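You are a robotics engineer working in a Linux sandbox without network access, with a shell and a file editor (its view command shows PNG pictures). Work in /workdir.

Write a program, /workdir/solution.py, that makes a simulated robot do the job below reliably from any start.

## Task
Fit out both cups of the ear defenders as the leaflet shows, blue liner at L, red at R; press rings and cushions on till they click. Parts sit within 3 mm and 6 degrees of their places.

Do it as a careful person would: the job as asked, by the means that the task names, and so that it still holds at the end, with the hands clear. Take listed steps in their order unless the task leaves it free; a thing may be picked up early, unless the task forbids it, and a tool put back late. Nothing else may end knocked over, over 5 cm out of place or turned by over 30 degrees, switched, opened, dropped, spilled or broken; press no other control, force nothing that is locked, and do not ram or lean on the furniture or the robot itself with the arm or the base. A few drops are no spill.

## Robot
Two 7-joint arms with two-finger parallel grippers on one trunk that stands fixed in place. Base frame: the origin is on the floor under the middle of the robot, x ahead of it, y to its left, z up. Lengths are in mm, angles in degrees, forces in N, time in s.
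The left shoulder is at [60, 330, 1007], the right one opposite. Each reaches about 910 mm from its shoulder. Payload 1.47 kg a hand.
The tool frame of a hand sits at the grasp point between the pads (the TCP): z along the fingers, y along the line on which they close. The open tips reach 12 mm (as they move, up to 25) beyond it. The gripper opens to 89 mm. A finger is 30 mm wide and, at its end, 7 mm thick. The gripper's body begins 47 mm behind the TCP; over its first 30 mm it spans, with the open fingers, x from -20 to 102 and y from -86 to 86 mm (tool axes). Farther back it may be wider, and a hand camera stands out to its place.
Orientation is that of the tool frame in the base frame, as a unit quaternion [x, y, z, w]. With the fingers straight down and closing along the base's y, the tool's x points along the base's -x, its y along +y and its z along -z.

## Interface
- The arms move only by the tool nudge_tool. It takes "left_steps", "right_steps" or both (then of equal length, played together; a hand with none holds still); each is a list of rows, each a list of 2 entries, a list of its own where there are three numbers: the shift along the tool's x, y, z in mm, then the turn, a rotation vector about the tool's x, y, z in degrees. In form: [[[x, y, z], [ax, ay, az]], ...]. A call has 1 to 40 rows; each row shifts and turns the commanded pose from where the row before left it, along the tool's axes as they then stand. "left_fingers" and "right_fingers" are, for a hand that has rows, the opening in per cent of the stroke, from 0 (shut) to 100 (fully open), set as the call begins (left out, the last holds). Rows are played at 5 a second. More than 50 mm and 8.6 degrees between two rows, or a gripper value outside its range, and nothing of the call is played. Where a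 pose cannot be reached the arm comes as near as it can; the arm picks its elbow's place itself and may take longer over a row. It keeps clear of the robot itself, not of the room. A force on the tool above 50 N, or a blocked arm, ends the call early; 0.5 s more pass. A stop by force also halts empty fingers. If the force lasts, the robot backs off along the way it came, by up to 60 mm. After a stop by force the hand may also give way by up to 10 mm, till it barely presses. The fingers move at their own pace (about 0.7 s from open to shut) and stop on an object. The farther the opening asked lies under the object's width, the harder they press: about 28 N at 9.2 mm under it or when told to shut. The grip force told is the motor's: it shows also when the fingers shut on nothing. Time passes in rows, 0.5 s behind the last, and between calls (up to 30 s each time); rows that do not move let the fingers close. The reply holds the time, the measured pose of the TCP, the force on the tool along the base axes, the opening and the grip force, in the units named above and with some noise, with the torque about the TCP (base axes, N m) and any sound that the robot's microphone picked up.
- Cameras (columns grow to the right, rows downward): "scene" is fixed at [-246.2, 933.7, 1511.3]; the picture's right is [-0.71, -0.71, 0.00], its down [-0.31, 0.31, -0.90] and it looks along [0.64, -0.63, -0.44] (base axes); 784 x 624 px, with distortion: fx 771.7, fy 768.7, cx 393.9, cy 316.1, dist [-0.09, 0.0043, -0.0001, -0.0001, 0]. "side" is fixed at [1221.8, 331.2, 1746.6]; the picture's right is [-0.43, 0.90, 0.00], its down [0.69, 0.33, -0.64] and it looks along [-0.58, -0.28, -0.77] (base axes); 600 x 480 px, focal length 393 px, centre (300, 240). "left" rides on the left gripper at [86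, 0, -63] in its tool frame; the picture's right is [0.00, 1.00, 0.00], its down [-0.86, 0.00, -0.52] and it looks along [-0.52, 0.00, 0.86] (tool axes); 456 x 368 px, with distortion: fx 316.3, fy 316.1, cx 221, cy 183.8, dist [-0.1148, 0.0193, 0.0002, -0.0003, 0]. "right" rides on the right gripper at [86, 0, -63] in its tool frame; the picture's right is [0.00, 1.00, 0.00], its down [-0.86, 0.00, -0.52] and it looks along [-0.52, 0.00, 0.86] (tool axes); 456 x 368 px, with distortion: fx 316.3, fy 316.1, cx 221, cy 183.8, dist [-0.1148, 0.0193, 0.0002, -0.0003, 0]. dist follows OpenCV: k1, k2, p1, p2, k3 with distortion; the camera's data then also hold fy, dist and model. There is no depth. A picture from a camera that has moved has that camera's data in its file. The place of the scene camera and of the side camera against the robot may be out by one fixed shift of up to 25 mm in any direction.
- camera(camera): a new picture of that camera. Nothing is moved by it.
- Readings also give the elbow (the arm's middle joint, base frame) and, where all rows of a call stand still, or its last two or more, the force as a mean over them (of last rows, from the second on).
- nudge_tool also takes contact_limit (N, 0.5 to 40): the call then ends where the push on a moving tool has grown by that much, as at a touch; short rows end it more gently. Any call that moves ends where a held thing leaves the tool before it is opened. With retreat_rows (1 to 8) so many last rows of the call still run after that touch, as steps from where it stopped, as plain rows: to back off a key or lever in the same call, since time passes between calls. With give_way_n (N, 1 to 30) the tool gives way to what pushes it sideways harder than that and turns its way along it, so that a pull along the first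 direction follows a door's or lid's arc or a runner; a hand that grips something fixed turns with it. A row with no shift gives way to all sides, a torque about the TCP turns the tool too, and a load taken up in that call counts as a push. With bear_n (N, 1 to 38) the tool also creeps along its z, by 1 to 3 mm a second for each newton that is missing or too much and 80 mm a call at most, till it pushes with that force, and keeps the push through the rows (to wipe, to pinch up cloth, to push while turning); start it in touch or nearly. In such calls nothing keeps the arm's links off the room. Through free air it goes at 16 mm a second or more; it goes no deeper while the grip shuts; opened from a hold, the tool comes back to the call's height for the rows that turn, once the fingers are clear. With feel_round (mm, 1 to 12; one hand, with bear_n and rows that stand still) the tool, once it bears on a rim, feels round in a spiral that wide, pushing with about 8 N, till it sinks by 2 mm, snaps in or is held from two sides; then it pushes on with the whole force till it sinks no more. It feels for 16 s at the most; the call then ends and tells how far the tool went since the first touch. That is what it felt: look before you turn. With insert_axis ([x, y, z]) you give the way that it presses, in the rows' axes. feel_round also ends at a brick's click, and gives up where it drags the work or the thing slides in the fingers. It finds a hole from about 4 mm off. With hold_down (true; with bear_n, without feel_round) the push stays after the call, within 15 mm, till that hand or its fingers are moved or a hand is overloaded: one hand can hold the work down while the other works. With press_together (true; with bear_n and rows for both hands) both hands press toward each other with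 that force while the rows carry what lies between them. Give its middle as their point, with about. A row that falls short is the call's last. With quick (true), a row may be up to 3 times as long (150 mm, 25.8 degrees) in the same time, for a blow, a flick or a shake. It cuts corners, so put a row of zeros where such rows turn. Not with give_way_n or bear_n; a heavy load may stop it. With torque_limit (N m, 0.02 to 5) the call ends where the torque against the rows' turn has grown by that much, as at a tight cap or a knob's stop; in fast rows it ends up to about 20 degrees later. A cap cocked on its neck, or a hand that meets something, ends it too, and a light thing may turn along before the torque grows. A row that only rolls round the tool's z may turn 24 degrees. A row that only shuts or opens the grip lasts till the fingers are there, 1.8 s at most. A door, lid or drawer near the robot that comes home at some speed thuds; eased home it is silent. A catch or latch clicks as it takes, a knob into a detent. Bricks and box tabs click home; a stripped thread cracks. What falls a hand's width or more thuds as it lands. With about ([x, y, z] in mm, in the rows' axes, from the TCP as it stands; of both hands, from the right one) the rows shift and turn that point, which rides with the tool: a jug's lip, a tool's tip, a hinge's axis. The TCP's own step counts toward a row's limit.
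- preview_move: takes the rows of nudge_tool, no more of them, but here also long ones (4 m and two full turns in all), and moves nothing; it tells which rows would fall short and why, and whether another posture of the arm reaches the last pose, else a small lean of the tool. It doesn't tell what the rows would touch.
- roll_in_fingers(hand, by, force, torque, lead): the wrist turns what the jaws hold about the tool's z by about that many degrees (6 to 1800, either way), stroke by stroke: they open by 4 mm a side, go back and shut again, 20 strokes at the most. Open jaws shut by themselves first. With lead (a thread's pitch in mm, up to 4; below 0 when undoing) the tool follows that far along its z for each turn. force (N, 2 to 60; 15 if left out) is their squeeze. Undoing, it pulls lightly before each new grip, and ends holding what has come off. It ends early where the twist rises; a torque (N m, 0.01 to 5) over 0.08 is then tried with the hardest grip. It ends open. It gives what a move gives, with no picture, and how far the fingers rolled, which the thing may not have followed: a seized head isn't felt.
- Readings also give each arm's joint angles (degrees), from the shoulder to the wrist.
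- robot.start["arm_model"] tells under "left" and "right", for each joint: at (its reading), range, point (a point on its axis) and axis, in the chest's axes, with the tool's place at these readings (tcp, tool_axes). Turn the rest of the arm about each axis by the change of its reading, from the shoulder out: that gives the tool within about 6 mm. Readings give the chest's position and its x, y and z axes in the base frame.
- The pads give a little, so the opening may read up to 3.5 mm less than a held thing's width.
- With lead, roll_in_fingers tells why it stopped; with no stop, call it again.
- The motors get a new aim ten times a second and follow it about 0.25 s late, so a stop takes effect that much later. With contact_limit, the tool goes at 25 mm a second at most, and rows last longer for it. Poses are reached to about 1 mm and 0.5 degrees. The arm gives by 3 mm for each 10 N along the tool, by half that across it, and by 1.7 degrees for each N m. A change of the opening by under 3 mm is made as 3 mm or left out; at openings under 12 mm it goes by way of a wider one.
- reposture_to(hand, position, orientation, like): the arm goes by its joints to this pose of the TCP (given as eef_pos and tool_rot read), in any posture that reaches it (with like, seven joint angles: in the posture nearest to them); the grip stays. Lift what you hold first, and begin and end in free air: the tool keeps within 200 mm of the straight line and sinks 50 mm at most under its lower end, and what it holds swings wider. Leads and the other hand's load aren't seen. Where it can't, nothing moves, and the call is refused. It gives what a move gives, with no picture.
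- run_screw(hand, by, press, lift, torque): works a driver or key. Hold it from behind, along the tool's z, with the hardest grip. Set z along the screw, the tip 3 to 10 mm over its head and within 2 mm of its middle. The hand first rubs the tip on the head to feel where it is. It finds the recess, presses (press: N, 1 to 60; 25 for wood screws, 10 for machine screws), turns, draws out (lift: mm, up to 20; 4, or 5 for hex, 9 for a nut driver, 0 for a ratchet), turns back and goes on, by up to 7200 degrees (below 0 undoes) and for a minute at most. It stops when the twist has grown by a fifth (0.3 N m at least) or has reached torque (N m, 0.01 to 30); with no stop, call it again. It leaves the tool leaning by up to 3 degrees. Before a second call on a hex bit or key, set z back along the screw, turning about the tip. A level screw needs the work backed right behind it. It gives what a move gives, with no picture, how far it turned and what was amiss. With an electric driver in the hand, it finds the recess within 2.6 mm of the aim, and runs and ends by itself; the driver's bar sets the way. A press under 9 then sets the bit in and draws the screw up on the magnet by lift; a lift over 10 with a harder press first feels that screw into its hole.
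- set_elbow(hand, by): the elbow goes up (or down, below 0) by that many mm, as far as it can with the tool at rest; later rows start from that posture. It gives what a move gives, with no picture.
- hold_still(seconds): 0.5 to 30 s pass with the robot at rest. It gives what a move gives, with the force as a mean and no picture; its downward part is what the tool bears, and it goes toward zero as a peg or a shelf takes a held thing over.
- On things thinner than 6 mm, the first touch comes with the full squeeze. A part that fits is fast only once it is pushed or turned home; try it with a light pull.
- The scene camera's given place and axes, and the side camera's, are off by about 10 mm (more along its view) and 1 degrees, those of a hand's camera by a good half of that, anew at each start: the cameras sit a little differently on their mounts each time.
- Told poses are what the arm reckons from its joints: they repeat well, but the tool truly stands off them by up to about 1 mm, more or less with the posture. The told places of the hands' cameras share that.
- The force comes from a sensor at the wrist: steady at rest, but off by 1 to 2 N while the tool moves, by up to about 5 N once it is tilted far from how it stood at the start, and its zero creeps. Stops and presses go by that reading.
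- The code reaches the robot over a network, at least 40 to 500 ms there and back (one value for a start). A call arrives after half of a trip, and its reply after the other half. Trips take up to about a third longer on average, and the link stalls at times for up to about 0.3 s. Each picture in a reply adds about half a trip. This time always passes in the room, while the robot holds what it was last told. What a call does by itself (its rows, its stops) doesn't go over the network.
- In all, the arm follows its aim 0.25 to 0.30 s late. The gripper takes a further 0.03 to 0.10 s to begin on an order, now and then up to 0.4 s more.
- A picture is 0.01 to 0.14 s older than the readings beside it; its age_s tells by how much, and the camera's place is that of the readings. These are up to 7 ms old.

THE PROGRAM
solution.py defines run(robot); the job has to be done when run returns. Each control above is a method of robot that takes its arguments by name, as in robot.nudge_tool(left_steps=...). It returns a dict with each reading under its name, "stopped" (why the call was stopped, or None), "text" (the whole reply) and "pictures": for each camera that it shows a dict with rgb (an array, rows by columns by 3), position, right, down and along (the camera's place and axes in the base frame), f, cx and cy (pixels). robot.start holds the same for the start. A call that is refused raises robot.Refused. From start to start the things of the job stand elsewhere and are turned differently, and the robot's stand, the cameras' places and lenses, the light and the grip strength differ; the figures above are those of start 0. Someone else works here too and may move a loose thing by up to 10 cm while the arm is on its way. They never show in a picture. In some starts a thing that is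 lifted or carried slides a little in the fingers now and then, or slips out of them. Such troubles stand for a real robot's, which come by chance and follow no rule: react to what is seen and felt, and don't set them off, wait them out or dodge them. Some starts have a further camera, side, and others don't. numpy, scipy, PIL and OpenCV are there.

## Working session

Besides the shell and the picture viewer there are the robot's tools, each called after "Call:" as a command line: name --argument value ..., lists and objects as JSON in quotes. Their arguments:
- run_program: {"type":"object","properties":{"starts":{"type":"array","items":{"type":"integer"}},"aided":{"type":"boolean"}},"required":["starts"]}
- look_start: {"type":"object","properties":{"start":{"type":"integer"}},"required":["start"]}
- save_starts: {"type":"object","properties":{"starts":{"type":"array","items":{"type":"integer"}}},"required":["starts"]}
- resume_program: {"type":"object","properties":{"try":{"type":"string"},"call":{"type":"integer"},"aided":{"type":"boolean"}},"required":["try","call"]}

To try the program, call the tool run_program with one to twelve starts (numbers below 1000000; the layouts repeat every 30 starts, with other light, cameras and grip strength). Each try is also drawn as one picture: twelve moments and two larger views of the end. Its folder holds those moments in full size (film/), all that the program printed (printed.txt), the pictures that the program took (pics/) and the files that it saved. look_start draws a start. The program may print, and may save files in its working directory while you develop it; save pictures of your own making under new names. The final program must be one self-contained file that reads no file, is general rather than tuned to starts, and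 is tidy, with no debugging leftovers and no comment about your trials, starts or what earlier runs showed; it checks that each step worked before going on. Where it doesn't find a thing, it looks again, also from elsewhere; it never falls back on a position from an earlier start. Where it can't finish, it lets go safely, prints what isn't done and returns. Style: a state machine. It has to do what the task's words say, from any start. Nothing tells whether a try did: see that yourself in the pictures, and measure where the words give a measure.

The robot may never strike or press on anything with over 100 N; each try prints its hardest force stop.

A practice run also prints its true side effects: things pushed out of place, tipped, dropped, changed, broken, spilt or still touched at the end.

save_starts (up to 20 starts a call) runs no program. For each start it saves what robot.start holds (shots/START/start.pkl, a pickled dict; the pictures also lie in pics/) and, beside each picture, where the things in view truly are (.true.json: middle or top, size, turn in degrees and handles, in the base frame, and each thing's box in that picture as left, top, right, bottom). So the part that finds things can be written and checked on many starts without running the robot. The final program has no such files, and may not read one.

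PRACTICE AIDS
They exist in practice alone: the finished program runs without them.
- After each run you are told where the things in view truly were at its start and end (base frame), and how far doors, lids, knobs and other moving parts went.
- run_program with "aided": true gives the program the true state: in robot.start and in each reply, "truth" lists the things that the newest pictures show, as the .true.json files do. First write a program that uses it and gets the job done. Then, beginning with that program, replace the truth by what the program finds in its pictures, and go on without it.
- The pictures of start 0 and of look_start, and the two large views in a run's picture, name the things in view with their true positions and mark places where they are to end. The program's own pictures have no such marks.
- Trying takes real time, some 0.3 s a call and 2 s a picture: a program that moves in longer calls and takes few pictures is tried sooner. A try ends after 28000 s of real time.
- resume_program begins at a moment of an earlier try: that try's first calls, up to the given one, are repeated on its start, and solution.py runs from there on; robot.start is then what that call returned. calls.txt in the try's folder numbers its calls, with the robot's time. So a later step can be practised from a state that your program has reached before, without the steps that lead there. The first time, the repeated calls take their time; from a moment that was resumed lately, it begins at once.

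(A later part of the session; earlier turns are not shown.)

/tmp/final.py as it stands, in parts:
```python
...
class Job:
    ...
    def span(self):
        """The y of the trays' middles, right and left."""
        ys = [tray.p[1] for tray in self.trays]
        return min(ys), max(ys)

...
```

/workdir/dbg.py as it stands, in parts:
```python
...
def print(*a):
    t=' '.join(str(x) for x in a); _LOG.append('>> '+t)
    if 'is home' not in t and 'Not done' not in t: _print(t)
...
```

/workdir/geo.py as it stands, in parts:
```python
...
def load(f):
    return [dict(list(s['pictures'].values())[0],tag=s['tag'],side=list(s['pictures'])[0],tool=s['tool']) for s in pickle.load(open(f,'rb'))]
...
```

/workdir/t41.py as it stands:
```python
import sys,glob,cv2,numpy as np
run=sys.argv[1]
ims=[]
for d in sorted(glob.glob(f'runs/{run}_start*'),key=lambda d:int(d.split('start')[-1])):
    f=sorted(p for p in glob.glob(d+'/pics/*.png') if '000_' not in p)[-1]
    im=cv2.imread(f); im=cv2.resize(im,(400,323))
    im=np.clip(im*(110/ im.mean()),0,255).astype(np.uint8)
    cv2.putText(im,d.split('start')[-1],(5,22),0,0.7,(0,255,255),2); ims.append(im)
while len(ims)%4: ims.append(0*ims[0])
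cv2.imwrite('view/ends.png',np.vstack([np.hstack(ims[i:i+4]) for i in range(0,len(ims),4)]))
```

Call:
run_program --starts '[124,125,126,127,128,129,130,131,132,133,134,135]'

```text
start 124: the program ran to its end; ended at 468 s after 266 calls; force stops 0; side effects: none; picture: runs/039_start124/film.png
truly, at the start (base frame, mm): ear defenders middle [665.0, -20.0, 768.0], turned -87.0 degrees; damper pad middle [708.0, 300.0, 762.0], turned -88.0 degrees; cup liner middle [601.0, 209.0, 759.0], turned -95.0 degrees; damper pad middle [705.0, 206.0, 762.0], turned -95.0 degrees; cup liner middle [604.0, 303.0, 759.0], turned -89.0 degrees; clamp ring middle [687.0, -224.0, 762.0], turned -86.0 degrees; ear cushion middle [581.0, -225.0, 763.0], turned -91.0 degrees; clamp ring middle [688.0, -320.0, 762.0], turned -91.0 degrees; ear cushion middle [582.0, -321.0, 763.0], turned -87.0 degrees; foam tray middle [655.0, 255.0, 755.0], turned -92.0 degrees; cushion tray middle [635.0, -273.0, 755.0], turned -89.0 degrees
truly, at the end (base frame, mm): ear defenders middle [674.0, -18.0, 768.0], turned -86.0 degrees; damper pad middle [732.0, -80.0, 762.0], turned -86.0 degrees; cup liner middle [723.0, 52.0, 775.0], turned -87.0 degrees; damper pad middle [723.0, 52.0, 762.0], turned -86.0 degrees; cup liner middle [733.0, -79.0, 775.0], turned -87.0 degrees; clamp ring middle [723.0, 52.0, 788.0], turned -86.0 degrees; ear cushion middle [723.0, 52.0, 800.0], turned -86.0 degrees; clamp ring middle [732.0, -80.0, 788.0], turned -86.0 degrees; ear cushion middle [732.0, -80.0, 800.0], turned -86.0 degrees; cushion tray middle [635.0, -273.0, 755.0], turned -89.0 degrees; foam tray middle [655.0, 255.0, 755.0], turned -92.0 degrees; leaflet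 middle [882.0, -420.0, 883.0], turned -90.0 degrees; case lid middle [854.0, 322.0, 769.0], turned to -0.0 degrees (shut 0.0, open 170.0); spare case middle [854.0, 322.0, 759.0], turned -83.0 degrees; case lid middle [853.0, 242.0, 769.0], turned to -0.0 degrees (shut 0.0, open 170.0); spare case middle [853.0, 242.0, 759.0], turned -96.0 degrees
truly, parts that move: case lid turns from 0 (shut) to 170 (open) degrees: -0 at the start, -0 to -0 on the way, -0 at the end; case lid turns from 0 (shut) to 170 (open) degrees: -0 at the start, -0 to -0 on the way, -0 at the end; case lid turns from 0 (shut) to 170 (open) degrees: -0 at the start, -0 to -0 on the way, -0 at the end; case lid turns from 0 (shut) to 170 (open) degrees: -0 at the start, -0 to -0 on the way, -0 at the end; case lid turns from 0 (shut) to 170 (open) degrees: -0 at the start, -0 to -0 on the way, -0 at the end
The damper pad is home at L.
The damper pad is home at R.
The blue liner is home at L.
The red liner is home at R.
The clamp ring is home at L.
The clamp ring is home at R.
The cushion is home at L.
The cushion is home at R.
Both cups are fitted out.

start 125: the program ran to its end; ended at 513 s after 292 calls; force stops 0; side effects: none; picture: runs/039_start125/film.png
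truly, at the start (base frame, mm): ear defenders middle [628.0, 1.0, 768.0], turned -93.0 degrees; damper pad middle [662.0, 349.0, 762.0], turned -85.0 degrees; cup liner middle [559.0, 254.0, 759.0], turned -92.0 degrees; damper pad middle [663.0, 255.0, 762.0], turned -92.0 degrees; cup liner middle [558.0, 348.0, 759.0], turned -86.0 degrees; clamp ring middle [648.0, -210.0, 762.0], turned -90.0 degrees; ear cushion middle [542.0, -204.0, 763.0], turned -95.0 degrees; clamp ring middle [643.0, -306.0, 762.0], turned -95.0 degrees; ear cushion middle [537.0, -300.0, 763.0], turned -91.0 degrees; foam tray middle [611.0, 302.0, 755.0], turned -89.0 degrees; cushion tray middle [593.0, -255.0, 755.0], turned -93.0 degrees; case lid middle [803.0, 292.0, 769.0], turned to -0.0 degrees (shut 0.0, open 170.0); spare case middle [803.0, 292.0, 759.0], turned -96.0 degrees; case lid middle [804.0, 372.0, 769.0], turned to -0.0 degrees (shut 0.0, open 170.0); spare case middle [804.0, 372.0, 759.0], turned -83.0 degrees; sorting tray middle [830.0, 330.0, 761.0], turned -88.0 degrees
truly, at the end (base frame, mm): ear defenders middle [635.0, 3.0, 768.0], turned -91.0 degrees; damper pad middle [687.0, -64.0, 762.0], turned -91.0 degrees; cup liner middle [690.0, 67.0, 775.0], turned -91.0 degrees; damper pad middle [691.0, 68.0, 762.0], turned -91.0 degrees; cup liner middle [688.0, -65.0, 775.0], turned -89.0 degrees; clamp ring middle [690.0, 68.0, 788.0], turned -92.0 degrees; ear cushion middle [690.0, 68.0, 800.0], turned -92.0 degrees; clamp ring middle [687.0, -64.0, 788.0], turned -91.0 degrees; ear cushion middle [687.0, -64.0, 800.0], turned -92.0 degrees; foam tray middle [611.0, 302.0, 755.0], turned -89.0 degrees; cushion tray middle [593.0, -255.0, 755.0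], turned -93.0 degrees; leaflet middle [832.0, -370.0, 883.0], turned -90.0 degrees; case lid middle [804.0, 372.0, 769.0], turned to -0.0 degrees (shut 0.0, open 170.0); spare case middle [804.0, 372.0, 759.0], turned -83.0 degrees; case lid middle [803.0, 292.0, 769.0], turned to -0.0 degrees (shut 0.0, open 170.0); spare case middle [803.0, 292.0, 759.0], turned -96.0 degrees
truly, parts that move: case lid turns from 0 (shut) to 170 (open) degrees: -0 at the start, -0 to -0 on the way, -0 at the end; case lid turns from 0 (shut) to 170 (open) degrees: -0 at the start, -0 to -0 on the way, -0 at the end; case lid turns from 0 (shut) to 170 (open) degrees: -0 at the start, -0 to -0 on the way, -0 at the end; case lid turns from 0 (shut) to 170 (open) degrees: -0 at the start, -0 to -0 on the way, -0 at the end; case lid turns from 0 (shut) to 170 (open) degrees: -0 at the start, -0 to -0 on the way, -0 at the end; case lid turns from 0 (shut) to 170 (open) degrees: -0 at the start, -0 to -0 on the way, -0 at the end
The damper pad is home at L.
The damper pad is home at R.
The blue liner is home at L.
The red liner is home at R.
The clamp ring is home at L.
The clamp ring is home at R.
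The cushion is home at L.
The cushion is home at R.
Both cups are fitted out.

start 126: the program ran to its end; ended at 463 s after 264 calls; force stops 0; side effects: none; picture: runs/039_start126/film.png
truly, at the start (base frame, mm): ear defenders middle [588.0, 6.0, 768.0], turned -99.0 degrees; damper pad middle [671.0, 312.0, 762.0], turned -86.0 degrees; cup liner middle [566.0, 219.0, 759.0], turned -93.0 degrees; damper pad middle [670.0, 218.0, 762.0], turned -93.0 degrees; cup liner middle [567.0, 313.0, 759.0], turned -87.0 degrees; clamp ring middle [642.0, -200.0, 762.0], turned -88.0 degrees; ear cushion middle [536.0, -198.0, 763.0], turned -93.0 degrees; clamp ring middle [641.0, -296.0, 762.0], turned -93.0 degrees; ear cushion middle [535.0, -294.0, 763.0], turned -89.0 degrees; foam tray middle [619.0, 266.0, 755.0], turned -90.0 degrees; cushion tray middle [589.0, -247.0, 755.0], turned -91.0 degrees
truly, at the end (base frame, mm): ear defenders middle [675.0, -14.0, 768.0], turned -96.0 degrees; damper pad middle [722.0, -85.0, 762.0], turned -96.0 degrees; cup liner middle [735.0, 46.0, 775.0], turned -98.0 degrees; damper pad middle [736.0, 46.0, 762.0], turned -97.0 degrees; cup liner middle [721.0, -86.0, 775.0], turned -97.0 degrees; clamp ring middle [736.0, 46.0, 788.0], turned -96.0 degrees; ear cushion middle [736.0, 46.0, 800.0], turned -96.0 degrees; clamp ring middle [721.0, -85.0, 788.0], turned -96.0 degrees; ear cushion middle [721.0, -85.0, 800.0], turned -97.0 degrees; foam tray middle [619.0, 266.0, 755.0], turned -90.0 degrees; cushion tray middle [589.0, -247.0, 755.0], turned -91.0 degrees; leaflet middle [832.0, -370.0, 883.0], turned -90.0 degrees; case lid middle [804.0, 372.0, 769.0], turned to -0.0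 degrees (shut 0.0, open 170.0); spare case middle [804.0, 372.0, 759.0], turned -83.0 degrees; case lid middle [803.0, 292.0, 769.0], turned to -0.0 degrees (shut 0.0, open 170.0); spare case middle [803.0, 292.0, 759.0], turned -96.0 degrees
truly, parts that move: case lid turns from 0 (shut) to 170 (open) degrees: -0 at the start, -0 to -0 on the way, -0 at the end; case lid turns from 0 (shut) to 170 (open) degrees: -0 at the start, -0 to -0 on the way, -0 at the end; case lid turns from 0 (shut) to 170 (open) degrees: -0 at the start, -0 to -0 on the way, -0 at the end; case lid turns from 0 (shut) to 170 (open) degrees: -0 at the start, -0 to -0 on the way, -0 at the end; case lid turns from 0 (shut) to 170 (open) degrees: -0 at the start, -0 to -0 on the way, -0 at the end; case lid turns from 0 (shut) to 170 (open) degrees: -0 at the start, -0 to -0 on the way, -0 at the end; case lid turns from 0 (shut) to 170 (open) degrees: -0 at the start, -0 to -0 on the way, -0 at the end; case lid turns from 0 (shut) to 170 (open) degrees: -0 at the start, -0 to -0 on the way, -0 at the end
The damper pad is home at L.
The damper pad is home at R.
The blue liner is home at L.
The red liner is home at R.
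The clamp ring is home at L.
The clamp ring is home at R.
The cushion is home at L.
The cushion is home at R.
Both cups are fitted out.

start 127: the program ran to its end; ended at 508 s after 273 calls; force stops 0; side effects: none; picture: runs/039_start127/film.png
truly, at the start (base frame, mm): ear defenders middle [737.0, 77.0, 768.0], turned -103.0 degrees; damper pad middle [771.0, 403.0, 762.0], turned -79.0 degrees; cup liner middle [680.0, 296.0, 759.0], turned -86.0 degrees; damper pad middle [783.0, 310.0, 762.0], turned -86.0 degrees; cup liner middle [668.0, 390.0, 759.0], turned -80.0 degrees; clamp ring middle [736.0, -148.0, 762.0], turned -87.0 degrees; ear cushion middle [630.0, -148.0, 763.0], turned -92.0 degrees; clamp ring middle [736.0, -244.0, 762.0], turned -92.0 degrees; ear cushion middle [630.0, -244.0, 763.0], turned -88.0 degrees
truly, at the end (base frame, mm): ear defenders middle [656.0, 37.0, 768.0], turned -80.0 degrees; damper pad middle [720.0, -20.0, 762.0], turned -81.0 degrees; cup liner middle [697.0, 110.0, 775.0], turned -81.0 degrees; damper pad middle [698.0, 111.0, 762.0], turned -81.0 degrees; cup liner middle [719.0, -20.0, 775.0], turned -82.0 degrees; clamp ring middle [697.0, 111.0, 788.0], turned -80.0 degrees; ear cushion middle [697.0, 111.0, 800.0], turned -80.0 degrees; clamp ring middle [719.0, -19.0, 788.0], turned -80.0 degrees; ear cushion middle [719.0, -19.0, 800.0], turned -80.0 degrees; foam tray middle [725.0, 350.0, 755.0], turned -83.0 degrees; cushion tray middle [683.0, -196.0, 755.0], turned -90.0 degrees; leaflet middle [932.0, -320.0, 883.0], turned -90.0 degrees; case lid middle [903.0, 342.0, 769.0], turned to -0.0 degrees (shut 0.0, open 170.0); case lid middle [904.0, 422.0,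 769.0], turned to -0.0 degrees (shut 0.0, open 170.0); spare case middle [903.0, 342.0, 759.0], turned -96.0 degrees; spare case middle [904.0, 422.0, 759.0], turned -83.0 degrees
truly, parts that move: case lid turns from 0 (shut) to 170 (open) degrees: -0 at the start, -0 to -0 on the way, -0 at the end; case lid turns from 0 (shut) to 170 (open) degrees: -0 at the start, -0 to -0 on the way, -0 at the end; case lid turns from 0 (shut) to 170 (open) degrees: -0 at the start, -0 to -0 on the way, -0 at the end; case lid turns from 0 (shut) to 170 (open) degrees: -0 at the start, -0 to -0 on the way, -0 at the end; case lid turns from 0 (shut) to 170 (open) degrees: -0 at the start, -0 to -0 on the way, -0 at the end
The damper pad is home at L.
The damper pad is home at R.
The blue liner is home at L.
The red liner is home at R.
The clamp ring is home at L.
The clamp ring is home at R.
The cushion is home at L.
The cushion is home at R.
Both cups are fitted out.

start 128: the program ran to its end; ended at 488 s after 282 calls; force stops 0; side effects: none; picture: runs/039_start128/film.png
truly, at the start (base frame, mm): ear defenders middle [702.0, 16.0, 768.0], turned 73.0 degrees; damper pad middle [737.0, 327.0, 762.0], turned -90.0 degrees; cup liner middle [627.0, 241.0, 759.0], turned -97.0 degrees; damper pad middle [731.0, 234.0, 762.0], turned -97.0 degrees; cup liner middle [634.0, 335.0, 759.0], turned -91.0 degrees; clamp ring middle [701.0, -195.0, 762.0], turned -89.0 degrees; ear cushion middle [595.0, -192.0, 763.0], turned -94.0 degrees; clamp ring middle [698.0, -291.0, 762.0], turned -94.0 degrees; ear cushion middle [592.0, -288.0, 763.0], turned -90.0 degrees; cushion tray middle [646.0, -241.0, 755.0], turned -92.0 degrees; foam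 tray middle [682.0, 284.0, 755.0], turned -94.0 degrees
truly, at the end (base frame, mm): ear defenders middle [620.0, 54.0, 768.0], turned -89.0 degrees; damper pad middle [674.0, -12.0, 762.0], turned -89.0 degrees; cup liner middle [671.0, 120.0, 775.0], turned -89.0 degrees; damper pad middle [672.0, 120.0, 762.0], turned -89.0 degrees; cup liner middle [674.0, -12.0, 775.0], turned -90.0 degrees; clamp ring middle [672.0, 121.0, 788.0], turned -89.0 degrees; ear cushion middle [672.0, 121.0, 800.0], turned -89.0 degrees; clamp ring middle [675.0, -11.0, 788.0], turned -89.0 degrees; ear cushion middle [675.0, -11.0, 800.0], turned -89.0 degrees; foam tray middle [682.0, 284.0, 755.0], turned -94.0 degrees; cushion tray middle [647.0, -241.0, 755.0], turned -92.0 degrees; leaflet middle [882.0, -370.0, 883.0], turned -90.0 degrees; case lid middle [854.0, 372.0, 769.0], turned to -0.0 degrees (shut 0.0, open 170.0); spare case middle [854.0, 372.0, 759.0], turned -83.0 degrees; case lid middle [853.0, 292.0, 769.0], turned to -0.0 degrees (shut 0.0, open 170.0); spare case middle [853.0, 292.0, 759.0], turned -96.0 degrees
truly, parts that move: case lid turns from 0 (shut) to 170 (open) degrees: -0 at the start, -0 to -0 on the way, -0 at the end; case lid turns from 0 (shut) to 170 (open) degrees: -0 at the start, -0 to -0 on the way, -0 at the end; case lid turns from 0 (shut) to 170 (open) degrees: -0 at the start, -0 to -0 on the way, -0 at the end; case lid turns from 0 (shut) to 170 (open) degrees: -0 at the start, -0 to -0 on the way, -0 at the end; case lid turns from 0 (shut) to 170 (open) degrees: -0 at the start, -0 to -0 on the way, -0 at the end
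The damper pad is home at L.
The damper pad is home at R.
The blue liner is home at L.
The red liner is home at R.
The clamp ring is home at L.
The clamp ring is home at R.
The cushion is home at L.
The cushion is home at R.
Both cups are fitted out.

start 129: the program ran to its end; ended at 495 s after 259 calls; force stops 0; side effects: none; picture: runs/039_start129/film.png
truly, at the start (base frame, mm): ear defenders middle [621.0, -88.0, 768.0], turned -99.0 degrees; damper pad middle [679.0, 219.0, 762.0], turned -82.0 degrees; cup liner middle [581.0, 118.0, 759.0], turned -89.0 degrees; damper pad middle [685.0, 125.0, 762.0], turned -89.0 degrees; cup liner middle [575.0, 212.0, 759.0], turned -83.0 degrees; clamp ring middle [647.0, -294.0, 762.0], turned -89.0 degrees; ear cushion middle [541.0, -291.0, 763.0], turned -94.0 degrees; clamp ring middle [645.0, -390.0, 762.0], turned -94.0 degrees; ear cushion middle [539.0, -387.0, 763.0], turned -90.0 degrees; cushion tray middle [593.0, -340.0, 755.0], turned -92.0 degrees; spare zip bag middle [827.0, 503.0, 751.0]
truly, at the end (base frame, mm): ear defenders middle [627.0, -89.0, 768.0], turned -99.0 degrees; damper pad middle [669.0, -163.0, 762.0], turned -99.0 degrees; cup liner middle [690.0, -32.0, 775.0], turned -101.0 degrees; damper pad middle [690.0, -32.0, 762.0], turned -99.0 degrees; cup liner middle [670.0, -162.0, 775.0], turned -100.0 degrees; clamp ring middle [690.0, -33.0, 788.0], turned -100.0 degrees; ear cushion middle [690.0, -33.0, 800.0], turned -100.0 degrees; clamp ring middle [669.0, -163.0, 788.0], turned -99.0 degrees; ear cushion middle [669.0, -163.0, 800.0], turned -99.0 degrees; cushion tray middle [593.0, -340.0, 755.0], turned -92.0 degrees; leaflet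 middle [832.0, -470.0, 883.0], turned -90.0 degrees; case lid middle [804.0, 272.0, 769.0], turned to -0.0 degrees (shut 0.0, open 170.0); foam tray middle [630.0, 169.0, 755.0], turned -86.0 degrees; spare case middle [804.0, 272.0, 759.0], turned -83.0 degrees; jar lid middle [855.0, -198.0, 859.0], turned -160.0 degrees; case lid middle [803.0, 192.0, 769.0], turned to -0.0 degrees (shut 0.0, open 170.0)
truly, parts that move: case lid turns from 0 (shut) to 170 (open) degrees: -0 at the start, -0 to -0 on the way, -0 at the end; case lid turns from 0 (shut) to 170 (open) degrees: -0 at the start, -0 to -0 on the way, -0 at the end; case lid turns from 0 (shut) to 170 (open) degrees: -0 at the start, -0 to -0 on the way, -0 at the end; case lid turns from 0 (shut) to 170 (open) degrees: -0 at the start, -0 to -0 on the way, -0 at the end; case lid turns from 0 (shut) to 170 (open) degrees: -0 at the start, -0 to -0 on the way, -0 at the end; case lid turns from 0 (shut) to 170 (open) degrees: -0 at the start, -0 to -0 on the way, -0 at the end
The damper pad is home at L.
The damper pad is home at R.
The blue liner is home at L.
The red liner is home at R.
The clamp ring is home at L.
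The clamp ring is home at R.
The cushion is home at L.
The cushion is home at R.
Both cups are fitted out.

start 130: the program ran to its end; ended at 490 s after 272 calls; force stops 0; side effects: none; picture: runs/039_start130/film.png
truly, at the start (base frame, mm): ear defenders middle [694.0, 58.0, 768.0], turned -87.0 degrees; damper pad middle [726.0, 381.0, 762.0], turned -96.0 degrees; cup liner middle [608.0, 306.0, 759.0], turned -103.0 degrees; damper pad middle [711.0, 288.0, 762.0], turned -103.0 degrees; cup liner middle [624.0, 398.0, 759.0], turned -97.0 degrees; clamp ring middle [693.0, -160.0, 762.0], turned -89.0 degrees; ear cushion middle [588.0, -156.0, 763.0], turned -94.0 degrees; clamp ring middle [689.0, -256.0, 762.0], turned -94.0 degrees; ear cushion middle [583.0, -252.0, 763.0], turned -90.0 degrees
truly, at the end (base frame, mm): ear defenders middle [646.0, 35.0, 768.0], turned -85.0 degrees; damper pad middle [705.0, -26.0, 762.0], turned -86.0 degrees; cup liner middle [693.0, 105.0, 775.0], turned -85.0 degrees; damper pad middle [693.0, 105.0, 762.0], turned -85.0 degrees; cup liner middle [705.0, -26.0, 775.0], turned -86.0 degrees; clamp ring middle [693.0, 106.0, 788.0], turned -85.0 degrees; ear cushion middle [693.0, 106.0, 800.0], turned -84.0 degrees; clamp ring middle [705.0, -26.0, 788.0], turned -85.0 degrees; ear cushion middle [705.0, -26.0, 800.0], turned -86.0 degrees; foam tray middle [667.0, 343.0, 755.0], turned -100.0 degrees; cushion tray middle [639.0, -206.0, 755.0], turned -92.0 degrees; leaflet middle [882.0, -320.0, 883.0], turned -90.0 degrees; case lid middle [853.0, 342.0, 769.0], turned to -0.0 degrees (shut 0.0, open 170.0); case lid middle [854.0, 422.0, 769.0], turned to -0.0 degrees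 (shut 0.0, open 170.0); spare case middle [853.0, 342.0, 759.0], turned -96.0 degrees; spare case middle [854.0, 422.0, 759.0], turned -83.0 degrees
truly, parts that move: case lid turns from 0 (shut) to 170 (open) degrees: -0 at the start, -0 to -0 on the way, -0 at the end; case lid turns from 0 (shut) to 170 (open) degrees: -0 at the start, -0 to -0 on the way, -0 at the end; case lid turns from 0 (shut) to 170 (open) degrees: -0 at the start, -0 to -0 on the way, -0 at the end; case lid turns from 0 (shut) to 170 (open) degrees: -0 at the start, -0 to -0 on the way, -0 at the end; case lid turns from 0 (shut) to 170 (open) degrees: -0 at the start, -0 to -0 on the way, -0 at the end; case lid turns from 0 (shut) to 170 (open) degrees: -0 at the start, -0 to -0 on the way, -0 at the end
The damper pad is home at L.
The damper pad is home at R.
The blue liner is home at L.
The red liner is home at R.
The clamp ring is home at L.
The clamp ring is home at R.
The cushion is home at L.
The cushion is home at R.
Both cups are fitted out.

start 131: the program ran to its end; ended at 542 s after 282 calls; force stops 0; side effects: none; picture: runs/039_start131/film.png
truly, at the start (base frame, mm): ear defenders middle [642.0, 56.0, 768.0], turned 85.0 degrees; damper pad middle [679.0, 343.0, 762.0], turned -85.0 degrees; cup liner middle [576.0, 248.0, 759.0], turned -92.0 degrees; damper pad middle [680.0, 249.0, 762.0], turned -92.0 degrees; cup liner middle [575.0, 342.0, 759.0], turned -86.0 degrees; clamp ring middle [651.0, -146.0, 762.0], turned -85.0 degrees; ear cushion middle [546.0, -151.0, 763.0], turned -90.0 degrees; clamp ring middle [656.0, -242.0, 762.0], turned -90.0 degrees; ear cushion middle [550.0, -247.0, 763.0], turned -86.0 degrees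; cushion tray middle [601.0, -197.0, 755.0], turned -88.0 degrees; foam tray middle [628.0, 296.0, 755.0], turned -89.0 degrees; case lid middle [803.0, 342.0, 769.0], turned to -0.0 degrees (shut 0.0, open 170.0); spare case middle [803.0, 342.0, 759.0], turned -96.0 degrees; jar lid middle [855.0, -48.0, 859.0], turned -160.0 degrees; case lid middle [804.0, 422.0, 769.0], turned to -0.0 degrees (shut 0.0, open 170.0)
truly, at the end (base frame, mm): ear defenders middle [622.0, 51.0, 768.0], turned -89.0 degrees; damper pad middle [677.0, -14.0, 762.0], turned -89.0 degrees; cup liner middle [675.0, 119.0, 775.0], turned -89.0 degrees; damper pad middle [675.0, 118.0, 762.0], turned -89.0 degrees; cup liner middle [676.0, -14.0, 775.0], turned -89.0 degrees; clamp ring middle [675.0, 118.0, 788.0], turned -90.0 degrees; ear cushion middle [675.0, 118.0, 800.0], turned -89.0 degrees; clamp ring middle [677.0, -14.0, 788.0], turned -89.0 degrees; ear cushion middle [677.0, -14.0, 800.0], turned -89.0 degrees; foam tray middle [628.0, 296.0, 755.0], turned -89.0 degrees; leaflet middle [832.0, -320.0, 883.0], turned -90.0 degrees; case lid middle [803.0, 342.0, 769.0], turned to -0.0 degrees (shut 0.0, open 170.0); cushion tray middle [601.0, -197.0, 755.0], turned -88.0 degrees; case lid middle [804.0, 422.0, 769.0], turned to -0.0 degrees (shut 0.0, open 170.0); spare case middle [803.0, 342.0, 759.0], turned -96.0 degrees; spare case middle [804.0, 422.0, 759.0], turned -83.0 degrees
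truly, parts that move: case lid turns from 0 (shut) to 170 (open) degrees: -0 at the start, -0 to -0 on the way, -0 at the end; case lid turns from 0 (shut) to 170 (open) degrees: -0 at the start, -0 to -0 on the way, -0 at the end; case lid turns from 0 (shut) to 170 (open) degrees: -0 at the start, -0 to -0 on the way, -0 at the end; case lid turns from 0 (shut) to 170 (open) degrees: -0 at the start, -0 to -0 on the way, -0 at the end
The damper pad is home at L.
The damper pad is home at R.
The blue liner is home at L.
The red liner is home at R.
The clamp ring is home at L.
The clamp ring is home at R.
The cushion is home at L.
The cushion is home at R.
Both cups are fitted out.

start 132: the program ran to its end; ended at 477 s after 279 calls; force stops 0; side effects: none; picture: runs/039_start132/film.png
truly, at the start (base frame, mm): ear defenders middle [685.0, 100.0, 768.0], turned 160.0 degrees; damper pad middle [717.0, 451.0, 762.0], turned -85.0 degrees; cup liner middle [614.0, 356.0, 759.0], turned -92.0 degrees; damper pad middle [718.0, 357.0, 762.0], turned -92.0 degrees; cup liner middle [613.0, 450.0, 759.0], turned -86.0 degrees; clamp ring middle [698.0, -125.0, 762.0], turned -85.0 degrees; ear cushion middle [592.0, -128.0, 763.0], turned -90.0 degrees; clamp ring middle [702.0, -221.0, 762.0], turned -90.0 degrees; ear cushion middle [596.0, -224.0, 763.0], turned -86.0 degrees
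truly, at the end (base frame, mm): ear defenders middle [614.0, 66.0, 768.0], turned -82.0 degrees; damper pad middle [676.0, 7.0, 762.0], turned -83.0 degrees; cup liner middle [658.0, 139.0, 775.0], turned -84.0 degrees; damper pad middle [658.0, 138.0, 762.0], turned -82.0 degrees; cup liner middle [675.0, 7.0, 775.0], turned -83.0 degrees; clamp ring middle [658.0, 138.0, 788.0], turned -83.0 degrees; ear cushion middle [658.0, 138.0, 800.0], turned -83.0 degrees; clamp ring middle [675.0, 7.0, 788.0], turned -82.0 degrees; ear cushion middle [675.0, 7.0, 800.0], turned -82.0 degrees; foam tray middle [666.0, 404.0, 755.0], turned -89.0 degrees; cushion tray middle [647.0, -174.0, 755.0], turned -88.0 degrees; case lid middle [853.0, 392.0, 769.0], turned to -0.0 degrees (shut 0.0, open 170.0); leaflet middle [882.0, -270.0, 883.0], turned -90.0 degrees; spare case middle [853.0, 392.0, 759.0], turned -96.0 degrees; case lid middle [854.0, 472.0, 769.0], turned to -0.0 degrees (shut 0.0, open 170.0); spare case middle [854.0, 472.0, 759.0], turned -83.0 degrees
truly, parts that move: case lid turns from 0 (shut) to 170 (open) degrees: -0 at the start, -0 to -0 on the way, -0 at the end; case lid turns from 0 (shut) to 170 (open) degrees: -0 at the start, -0 to -0 on the way, -0 at the end; case lid turns from 0 (shut) to 170 (open) degrees: -0 at the start, -0 to -0 on the way, -0 at the end; case lid turns from 0 (shut) to 170 (open) degrees: -0 at the start, -0 to -0 on the way, -0 at the end; case lid turns from 0 (shut) to 170 (open) degrees: -0 at the start, -0 to -0 on the way, -0 at the end
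The damper pad is home at L.
The damper pad is home at R.
The blue liner is home at L.
The red liner is home at R.
The clamp ring is home at L.
The clamp ring is home at R.
The cushion is home at L.
The cushion is home at R.
Both cups are fitted out.

start 133: the program ran to its end; ended at 497 s after 288 calls; force stops 0; side effects: none; picture: runs/039_start133/film.png
truly, at the start (base frame, mm): ear defenders middle [675.0, 45.0, 768.0], turned 4.0 degrees; damper pad middle [687.0, 374.0, 762.0], turned -87.0 degrees; cup liner middle [582.0, 282.0, 759.0], turned -94.0 degrees; damper pad middle [686.0, 280.0, 762.0], turned -94.0 degrees; cup liner middle [583.0, 376.0, 759.0], turned -88.0 degrees; clamp ring middle [692.0, -169.0, 762.0], turned -83.0 degrees; ear cushion middle [586.0, -176.0, 763.0], turned -88.0 degrees; clamp ring middle [698.0, -265.0, 762.0], turned -88.0 degrees; ear cushion middle [592.0, -272.0, 763.0], turned -84.0 degrees; ceiling light switch middle [229.0, -648.0, 1302.0], turned to -6.0 degrees (shut -6.0, open 6.0); foam tray middle [634.0, 328.0, 755.0], turned -91.0 degrees
truly, at the end (base frame, mm): ear defenders middle [652.0, 19.0, 768.0], turned -81.0 degrees; damper pad middle [715.0, -37.0, 762.0], turned -81.0 degrees; cup liner middle [695.0, 93.0, 775.0], turned -81.0 degrees; damper pad middle [695.0, 93.0, 762.0], turned -81.0 degrees; cup liner middle [716.0, -37.0, 775.0], turned -81.0 degrees; clamp ring middle [695.0, 93.0, 788.0], turned -80.0 degrees; ear cushion middle [695.0, 93.0, 800.0], turned -80.0 degrees; clamp ring middle [715.0, -37.0, 788.0], turned -81.0 degrees; ear cushion middle [715.0, -37.0, 800.0], turned -82.0 degrees; foam tray middle [634.0, 328.0, 755.0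], turned -91.0 degrees; cushion tray middle [642.0, -221.0, 755.0], turned -86.0 degrees; leaflet middle [882.0, -320.0, 883.0], turned -90.0 degrees; case lid middle [853.0, 342.0, 769.0], turned to -0.0 degrees (shut 0.0, open 170.0); case lid middle [854.0, 422.0, 769.0], turned to -0.0 degrees (shut 0.0, open 170.0); spare case middle [853.0, 342.0, 759.0], turned -96.0 degrees; spare case middle [854.0, 422.0, 759.0], turned -83.0 degrees
truly, parts that move: ceiling light switch turns from -6 (shut) to 6 (open) degrees: -6 at the start, -6 to -6 on the way, -6 at the end; case lid turns from 0 (shut) to 170 (open) degrees: -0 at the start, -0 to -0 on the way, -0 at the end; case lid turns from 0 (shut) to 170 (open) degrees: -0 at the start, -0 to -0 on the way, -0 at the end; case lid turns from 0 (shut) to 170 (open) degrees: -0 at the start, -0 to -0 on the way, -0 at the end; case lid turns from 0 (shut) to 170 (open) degrees: -0 at the start, -0 to -0 on the way, -0 at the end; case lid turns from 0 (shut) to 170 (open) degrees: -0 at the start, -0 to -0 on the way, -0 at the end; case lid turns from 0 (shut) to 170 (open) degrees: -0 at the start, -0 to -0 on the way, -0 at the end
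The damper pad is home at L.
The damper pad is home at R.
The blue liner is home at L.
The red liner is home at R.
The clamp ring is home at L.
The clamp ring is home at R.
The cushion is home at L.
The cushion is home at R.
Both cups are fitted out.

start 134: the program ran to its end; ended at 491 s after 272 calls; force stops 0; side effects: none; picture: runs/039_start134/film.png
truly, at the start (base frame, mm): ear defenders middle [709.0, -72.0, 768.0], turned -1.0 degrees; damper pad middle [749.0, 273.0, 762.0], turned -80.0 degrees; cup liner middle [655.0, 169.0, 759.0], turned -87.0 degrees; damper pad middle [758.0, 180.0, 762.0], turned -87.0 degrees; cup liner middle [646.0, 263.0, 759.0], turned -81.0 degrees; clamp ring middle [751.0, -300.0, 762.0], turned -83.0 degrees; ear cushion middle [645.0, -307.0, 763.0], turned -88.0 degrees; clamp ring middle [757.0, -396.0, 762.0], turned -88.0 degrees; ear cushion middle [652.0, -403.0, 763.0], turned -84.0 degrees
truly, at the end (base frame, mm): ear defenders middle [664.0, -15.0, 768.0], turned -96.0 degrees; damper pad middle [711.0, -87.0, 762.0], turned -97.0 degrees; cup liner middle [724.0, 45.0, 775.0], turned -97.0 degrees; damper pad middle [725.0, 44.0, 762.0], turned -96.0 degrees; cup liner middle [710.0, -86.0, 775.0], turned -97.0 degrees; clamp ring middle [724.0, 45.0, 788.0], turned -96.0 degrees; ear cushion middle [724.0, 45.0, 800.0], turned -96.0 degrees; clamp ring middle [710.0, -87.0, 788.0], turned -96.0 degrees; ear cushion middle [710.0, -87.0, 800.0], turned -96.0 degrees; cushion tray middle [701.0, -351.0, 755.0], turned -86.0 degrees; foam tray middle [702.0, 221.0, 755.0], turned -84.0 degrees; leaflet middle [932.0, -470.0, 883.0], turned -90.0 degrees; case lid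 middle [904.0, 272.0, 769.0], turned to -0.0 degrees (shut 0.0, open 170.0); spare case middle [904.0, 272.0, 759.0], turned -83.0 degrees; case lid middle [903.0, 192.0, 769.0], turned to -0.0 degrees (shut 0.0, open 170.0); spare case middle [903.0, 192.0, 759.0], turned -96.0 degrees
truly, parts that move: case lid turns from 0 (shut) to 170 (open) degrees: -0 at the start, -0 to -0 on the way, -0 at the end; case lid turns from 0 (shut) to 170 (open) degrees: -0 at the start, -0 to -0 on the way, -0 at the end; case lid turns from 0 (shut) to 170 (open) degrees: -0 at the start, -0 to -0 on the way, -0 at the end; case lid turns from 0 (shut) to 170 (open) degrees: -0 at the start, -0 to -0 on the way, -0 at the end
The damper pad is home at L.
The damper pad is home at R.
The blue liner is home at L.
The red liner is home at R.
The clamp ring is home at L.
The clamp ring is home at R.
The cushion is home at L.
The cushion is home at R.
Both cups are fitted out.

start 135: the program ran to its end; ended at 473 s after 273 calls; force stops 0; side effects: none; picture: runs/039_start135/film.png
truly, at the start (base frame, mm): ear defenders middle [712.0, 30.0, 768.0], turned -101.0 degrees; damper pad middle [777.0, 404.0, 762.0], turned -81.0 degrees; cup liner middle [681.0, 302.0, 759.0], turned -88.0 degrees; damper pad middle [785.0, 310.0, 762.0], turned -88.0 degrees; cup liner middle [674.0, 395.0, 759.0], turned -82.0 degrees; clamp ring middle [744.0, -182.0, 762.0], turned -83.0 degrees; ear cushion middle [638.0, -190.0, 763.0], turned -88.0 degrees; clamp ring middle [751.0, -278.0, 762.0], turned -88.0 degrees; ear cushion middle [645.0, -285.0, 763.0], turned -84.0 degrees
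truly, at the end (base frame, mm): ear defenders middle [659.0, 13.0, 768.0], turned -86.0 degrees; damper pad middle [718.0, -48.0, 762.0], turned -86.0 degrees; cup liner middle [708.0, 84.0, 775.0], turned -86.0 degrees; damper pad middle [707.0, 83.0, 762.0], turned -85.0 degrees; cup liner middle [717.0, -49.0, 775.0], turned -86.0 degrees; clamp ring middle [708.0, 83.0, 788.0], turned -86.0 degrees; ear cushion middle [708.0, 83.0, 800.0], turned -87.0 degrees; clamp ring middle [717.0, -49.0, 788.0], turned -86.0 degrees; ear cushion middle [717.0, -49.0, 800.0], turned -86.0 degrees; foam tray middle [729.0, 353.0, 755.0], turned -85.0 degrees; cushion tray middle [695.0, -234.0, 755.0], turned -86.0 degrees; leaflet middle [930.0, -321.0, 883.0], turned -90.0 degrees; case lid middle [903.0, 342.0, 769.0], turned to -0.0 degrees (shut 0.0, open 170.0); case lid middle [904.0, 422.0, 769.0], turned to -0.0 degrees (shut 0.0, open 170.0); spare case middle [903.0, 342.0, 759.0], turned -96.0 degrees; spare case middle [904.0, 422.0, 759.0], turned -83.0 degrees
truly, parts that move: case lid turns from 0 (shut) to 170 (open) degrees: -0 at the start, -0 to -0 on the way, -0 at the end; case lid turns from 0 (shut) to 170 (open) degrees: -0 at the start, -0 to -0 on the way, -0 at the end; case lid turns from 0 (shut) to 170 (open) degrees: -0 at the start, -0 to -0 on the way, -0 at the end; case lid turns from 0 (shut) to 170 (open) degrees: -0 at the start, -0 to -0 on the way, -0 at the end; case lid turns from 0 (shut) to 170 (open) degrees: -0 at the start, -0 to -0 on the way, -0 at the end
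The damper pad is home at L.
The damper pad is home at R.
The blue liner is home at L.
The red liner is home at R.
The clamp ring is home at L.
The clamp ring is home at R.
The cushion is home at L.
The cushion is home at R.
Both cups are fitted out.
```

```bash
cd /workdir && cmp solution.py runs/039_start124/solution.py && python3 t41.py 039 && python3 - <<'E'
import json,glob,numpy as np
# one letter a picture: hand, and height of the camera (H overview, n near, _ low)
for s in range(124,136):
    d=f'runs/039_start{s}'
    fs=[f for f in sorted(glob.glob(d+'/pics/*.json')) if '/000_' not in f]
    out=[]
    for k,f in enumerate(fs):
        j=json.load(open(f)); z=j['position'][2]
        c='H' if z>1050 else 'm' if z>990 else 'n' if z>930 else '_'
        out.append(c)
    print(s,len(fs),''.join(out[:12]),''.join(out[12:]))
E
```

```text
124 64 HnnnnHHnnnnH Hnn___nnn___nnn___nnn___nnnn___nnn___nnn____nmn___mm
125 71 HnnnnHHnnnnH Hnn_Hn_Hnnnn__nnn___nnn___nnn___nnnn___nnn___nnn___nnn___nn
126 65 HnnnnHHnnnnH HnHnn___nnn___nnn___nnn___nnnn___nnn___nnn___nnn___nn
127 66 HnnnnHHnnnnH HmHnn___nnn___nnn___nnn___nnnn___nnn___nnn____mmn___mm
128 67 HnnnnHHnnnnH HmHmHnn___nnn___nnn___nnn___nnnn___nnn___nnn___nnn___nn
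129 63 HnnnnHHnnnnH Hnn___nnn___nnn___nnn___nnnn___nnn___nnn___mmn___mm
130 65 HnnnnHHnnnnH HmHnn___nnn___nnn___nnn___nnnn___nnn___nnn___nnn___nn
131 68 HnnnnHHnnnnH HHmHmHnn___nnn___nnn___nnn___nnnn___nnn___nnn___nnn___nn
132 68 HnnnnHHnnnnH HmHnn___nnn___nnn___nnn___nnnn___nnn___nnn_Hn___nnn___nn
133 70 HnnnnHHnnnnH HmHnHmHnn___nnn___nnn___nnn___nnnn___nnn___nnn____nnn___nn
134 65 HnnnnHHnnnnH HmHnn___nnn___nnn___nnn___nnnn___nnn___nnn___nnn___nn
135 65 HnnnnHHnnnnH HmHnn___nnn___nnn___nnn___nnnn___nnn___nnn___nnn___nn
```

View /workdir/view/ends.png

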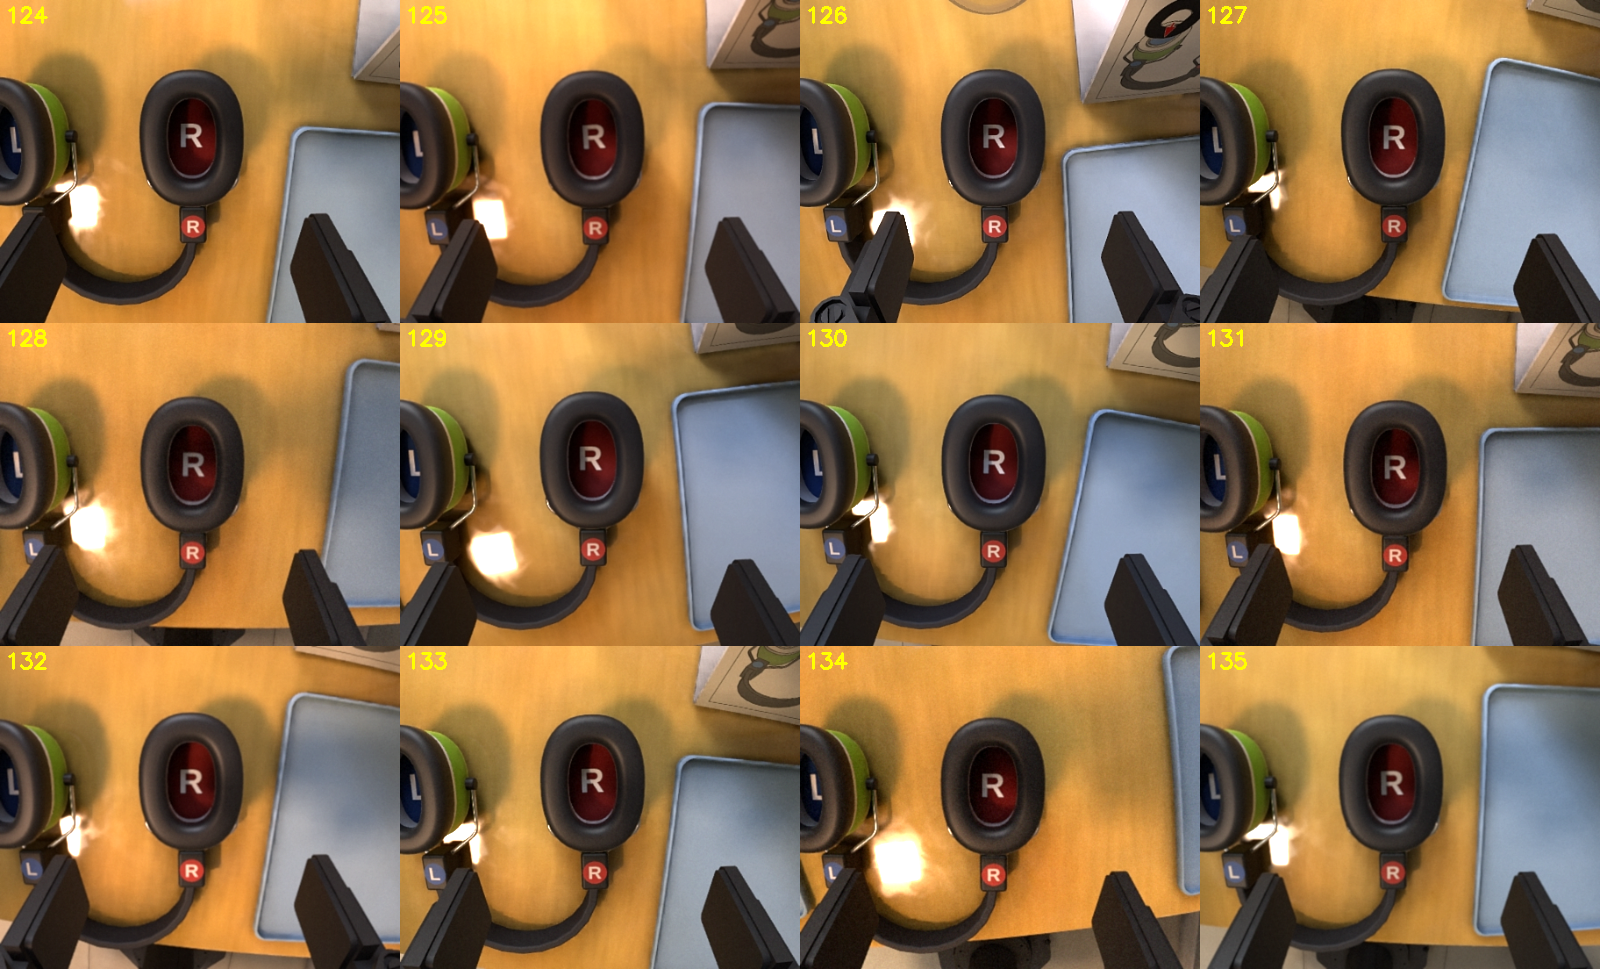

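```bash
cd /workdir && python3 - <<'E'
import glob,cv2,numpy as np
sel={125:[14,15,16,17,18,19,20,21],126:[12,13,14,15],132:[53,54,55,56],133:[13,14,15,16,58,59,60,61],124:[52,53,54,55],127:[54,55,56,57]}
ims=[]
for s,ks in sel.items():
    fs=[f for f in sorted(glob.glob(f'runs/039_start{s}/pics/*.png')) if '/000_' not in f]
    for k in ks:
        im=cv2.resize(cv2.imread(fs[k]),(200,161)); im=np.clip(im*(110/ im.mean()),0,255).astype(np.uint8)
        cv2.putText(im,f'{s}:{k}',(3,14),0,0.5,(0,255,255),2); ims.append(im)
cv2.imwrite('view/span.png',np.vstack([np.hstack(ims[i:i+8]) for i in range(0,len(ims),8)]))
E
```

```text
(no output)
```

View /workdir/view/span.png

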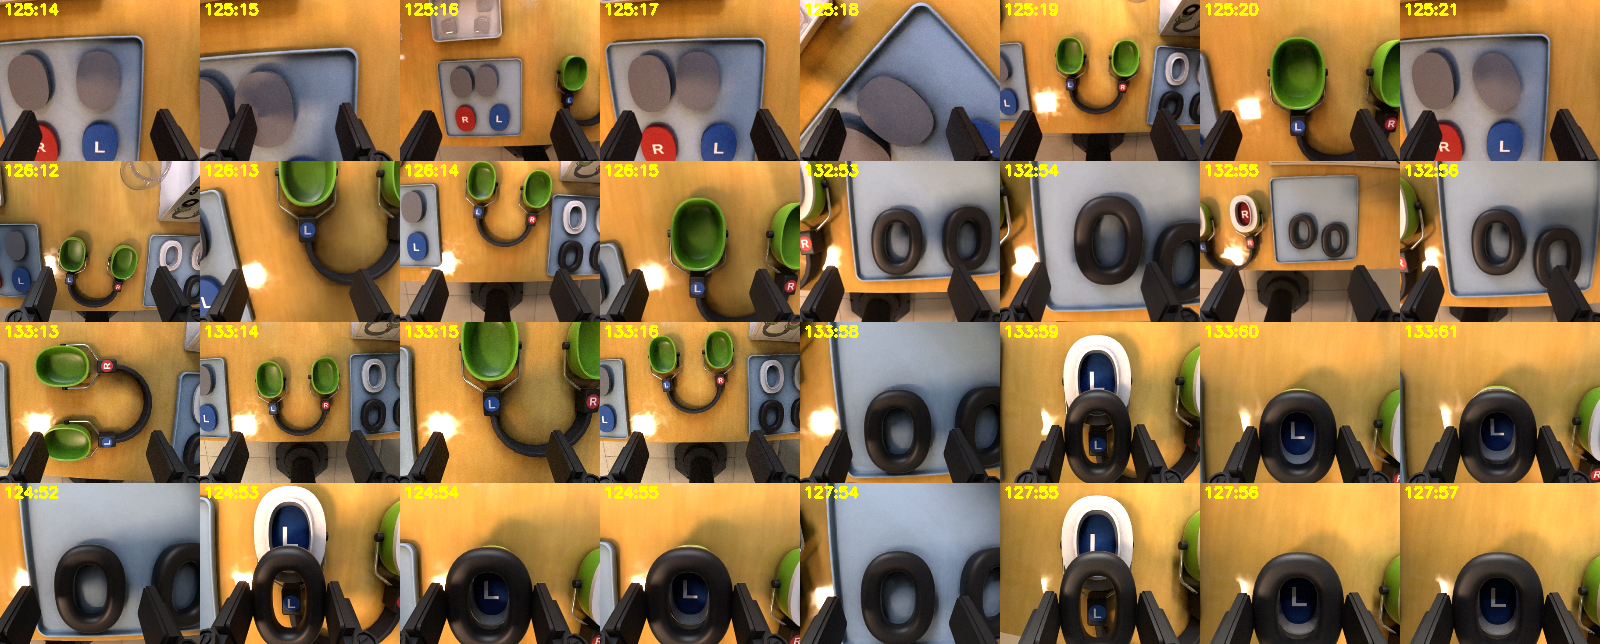

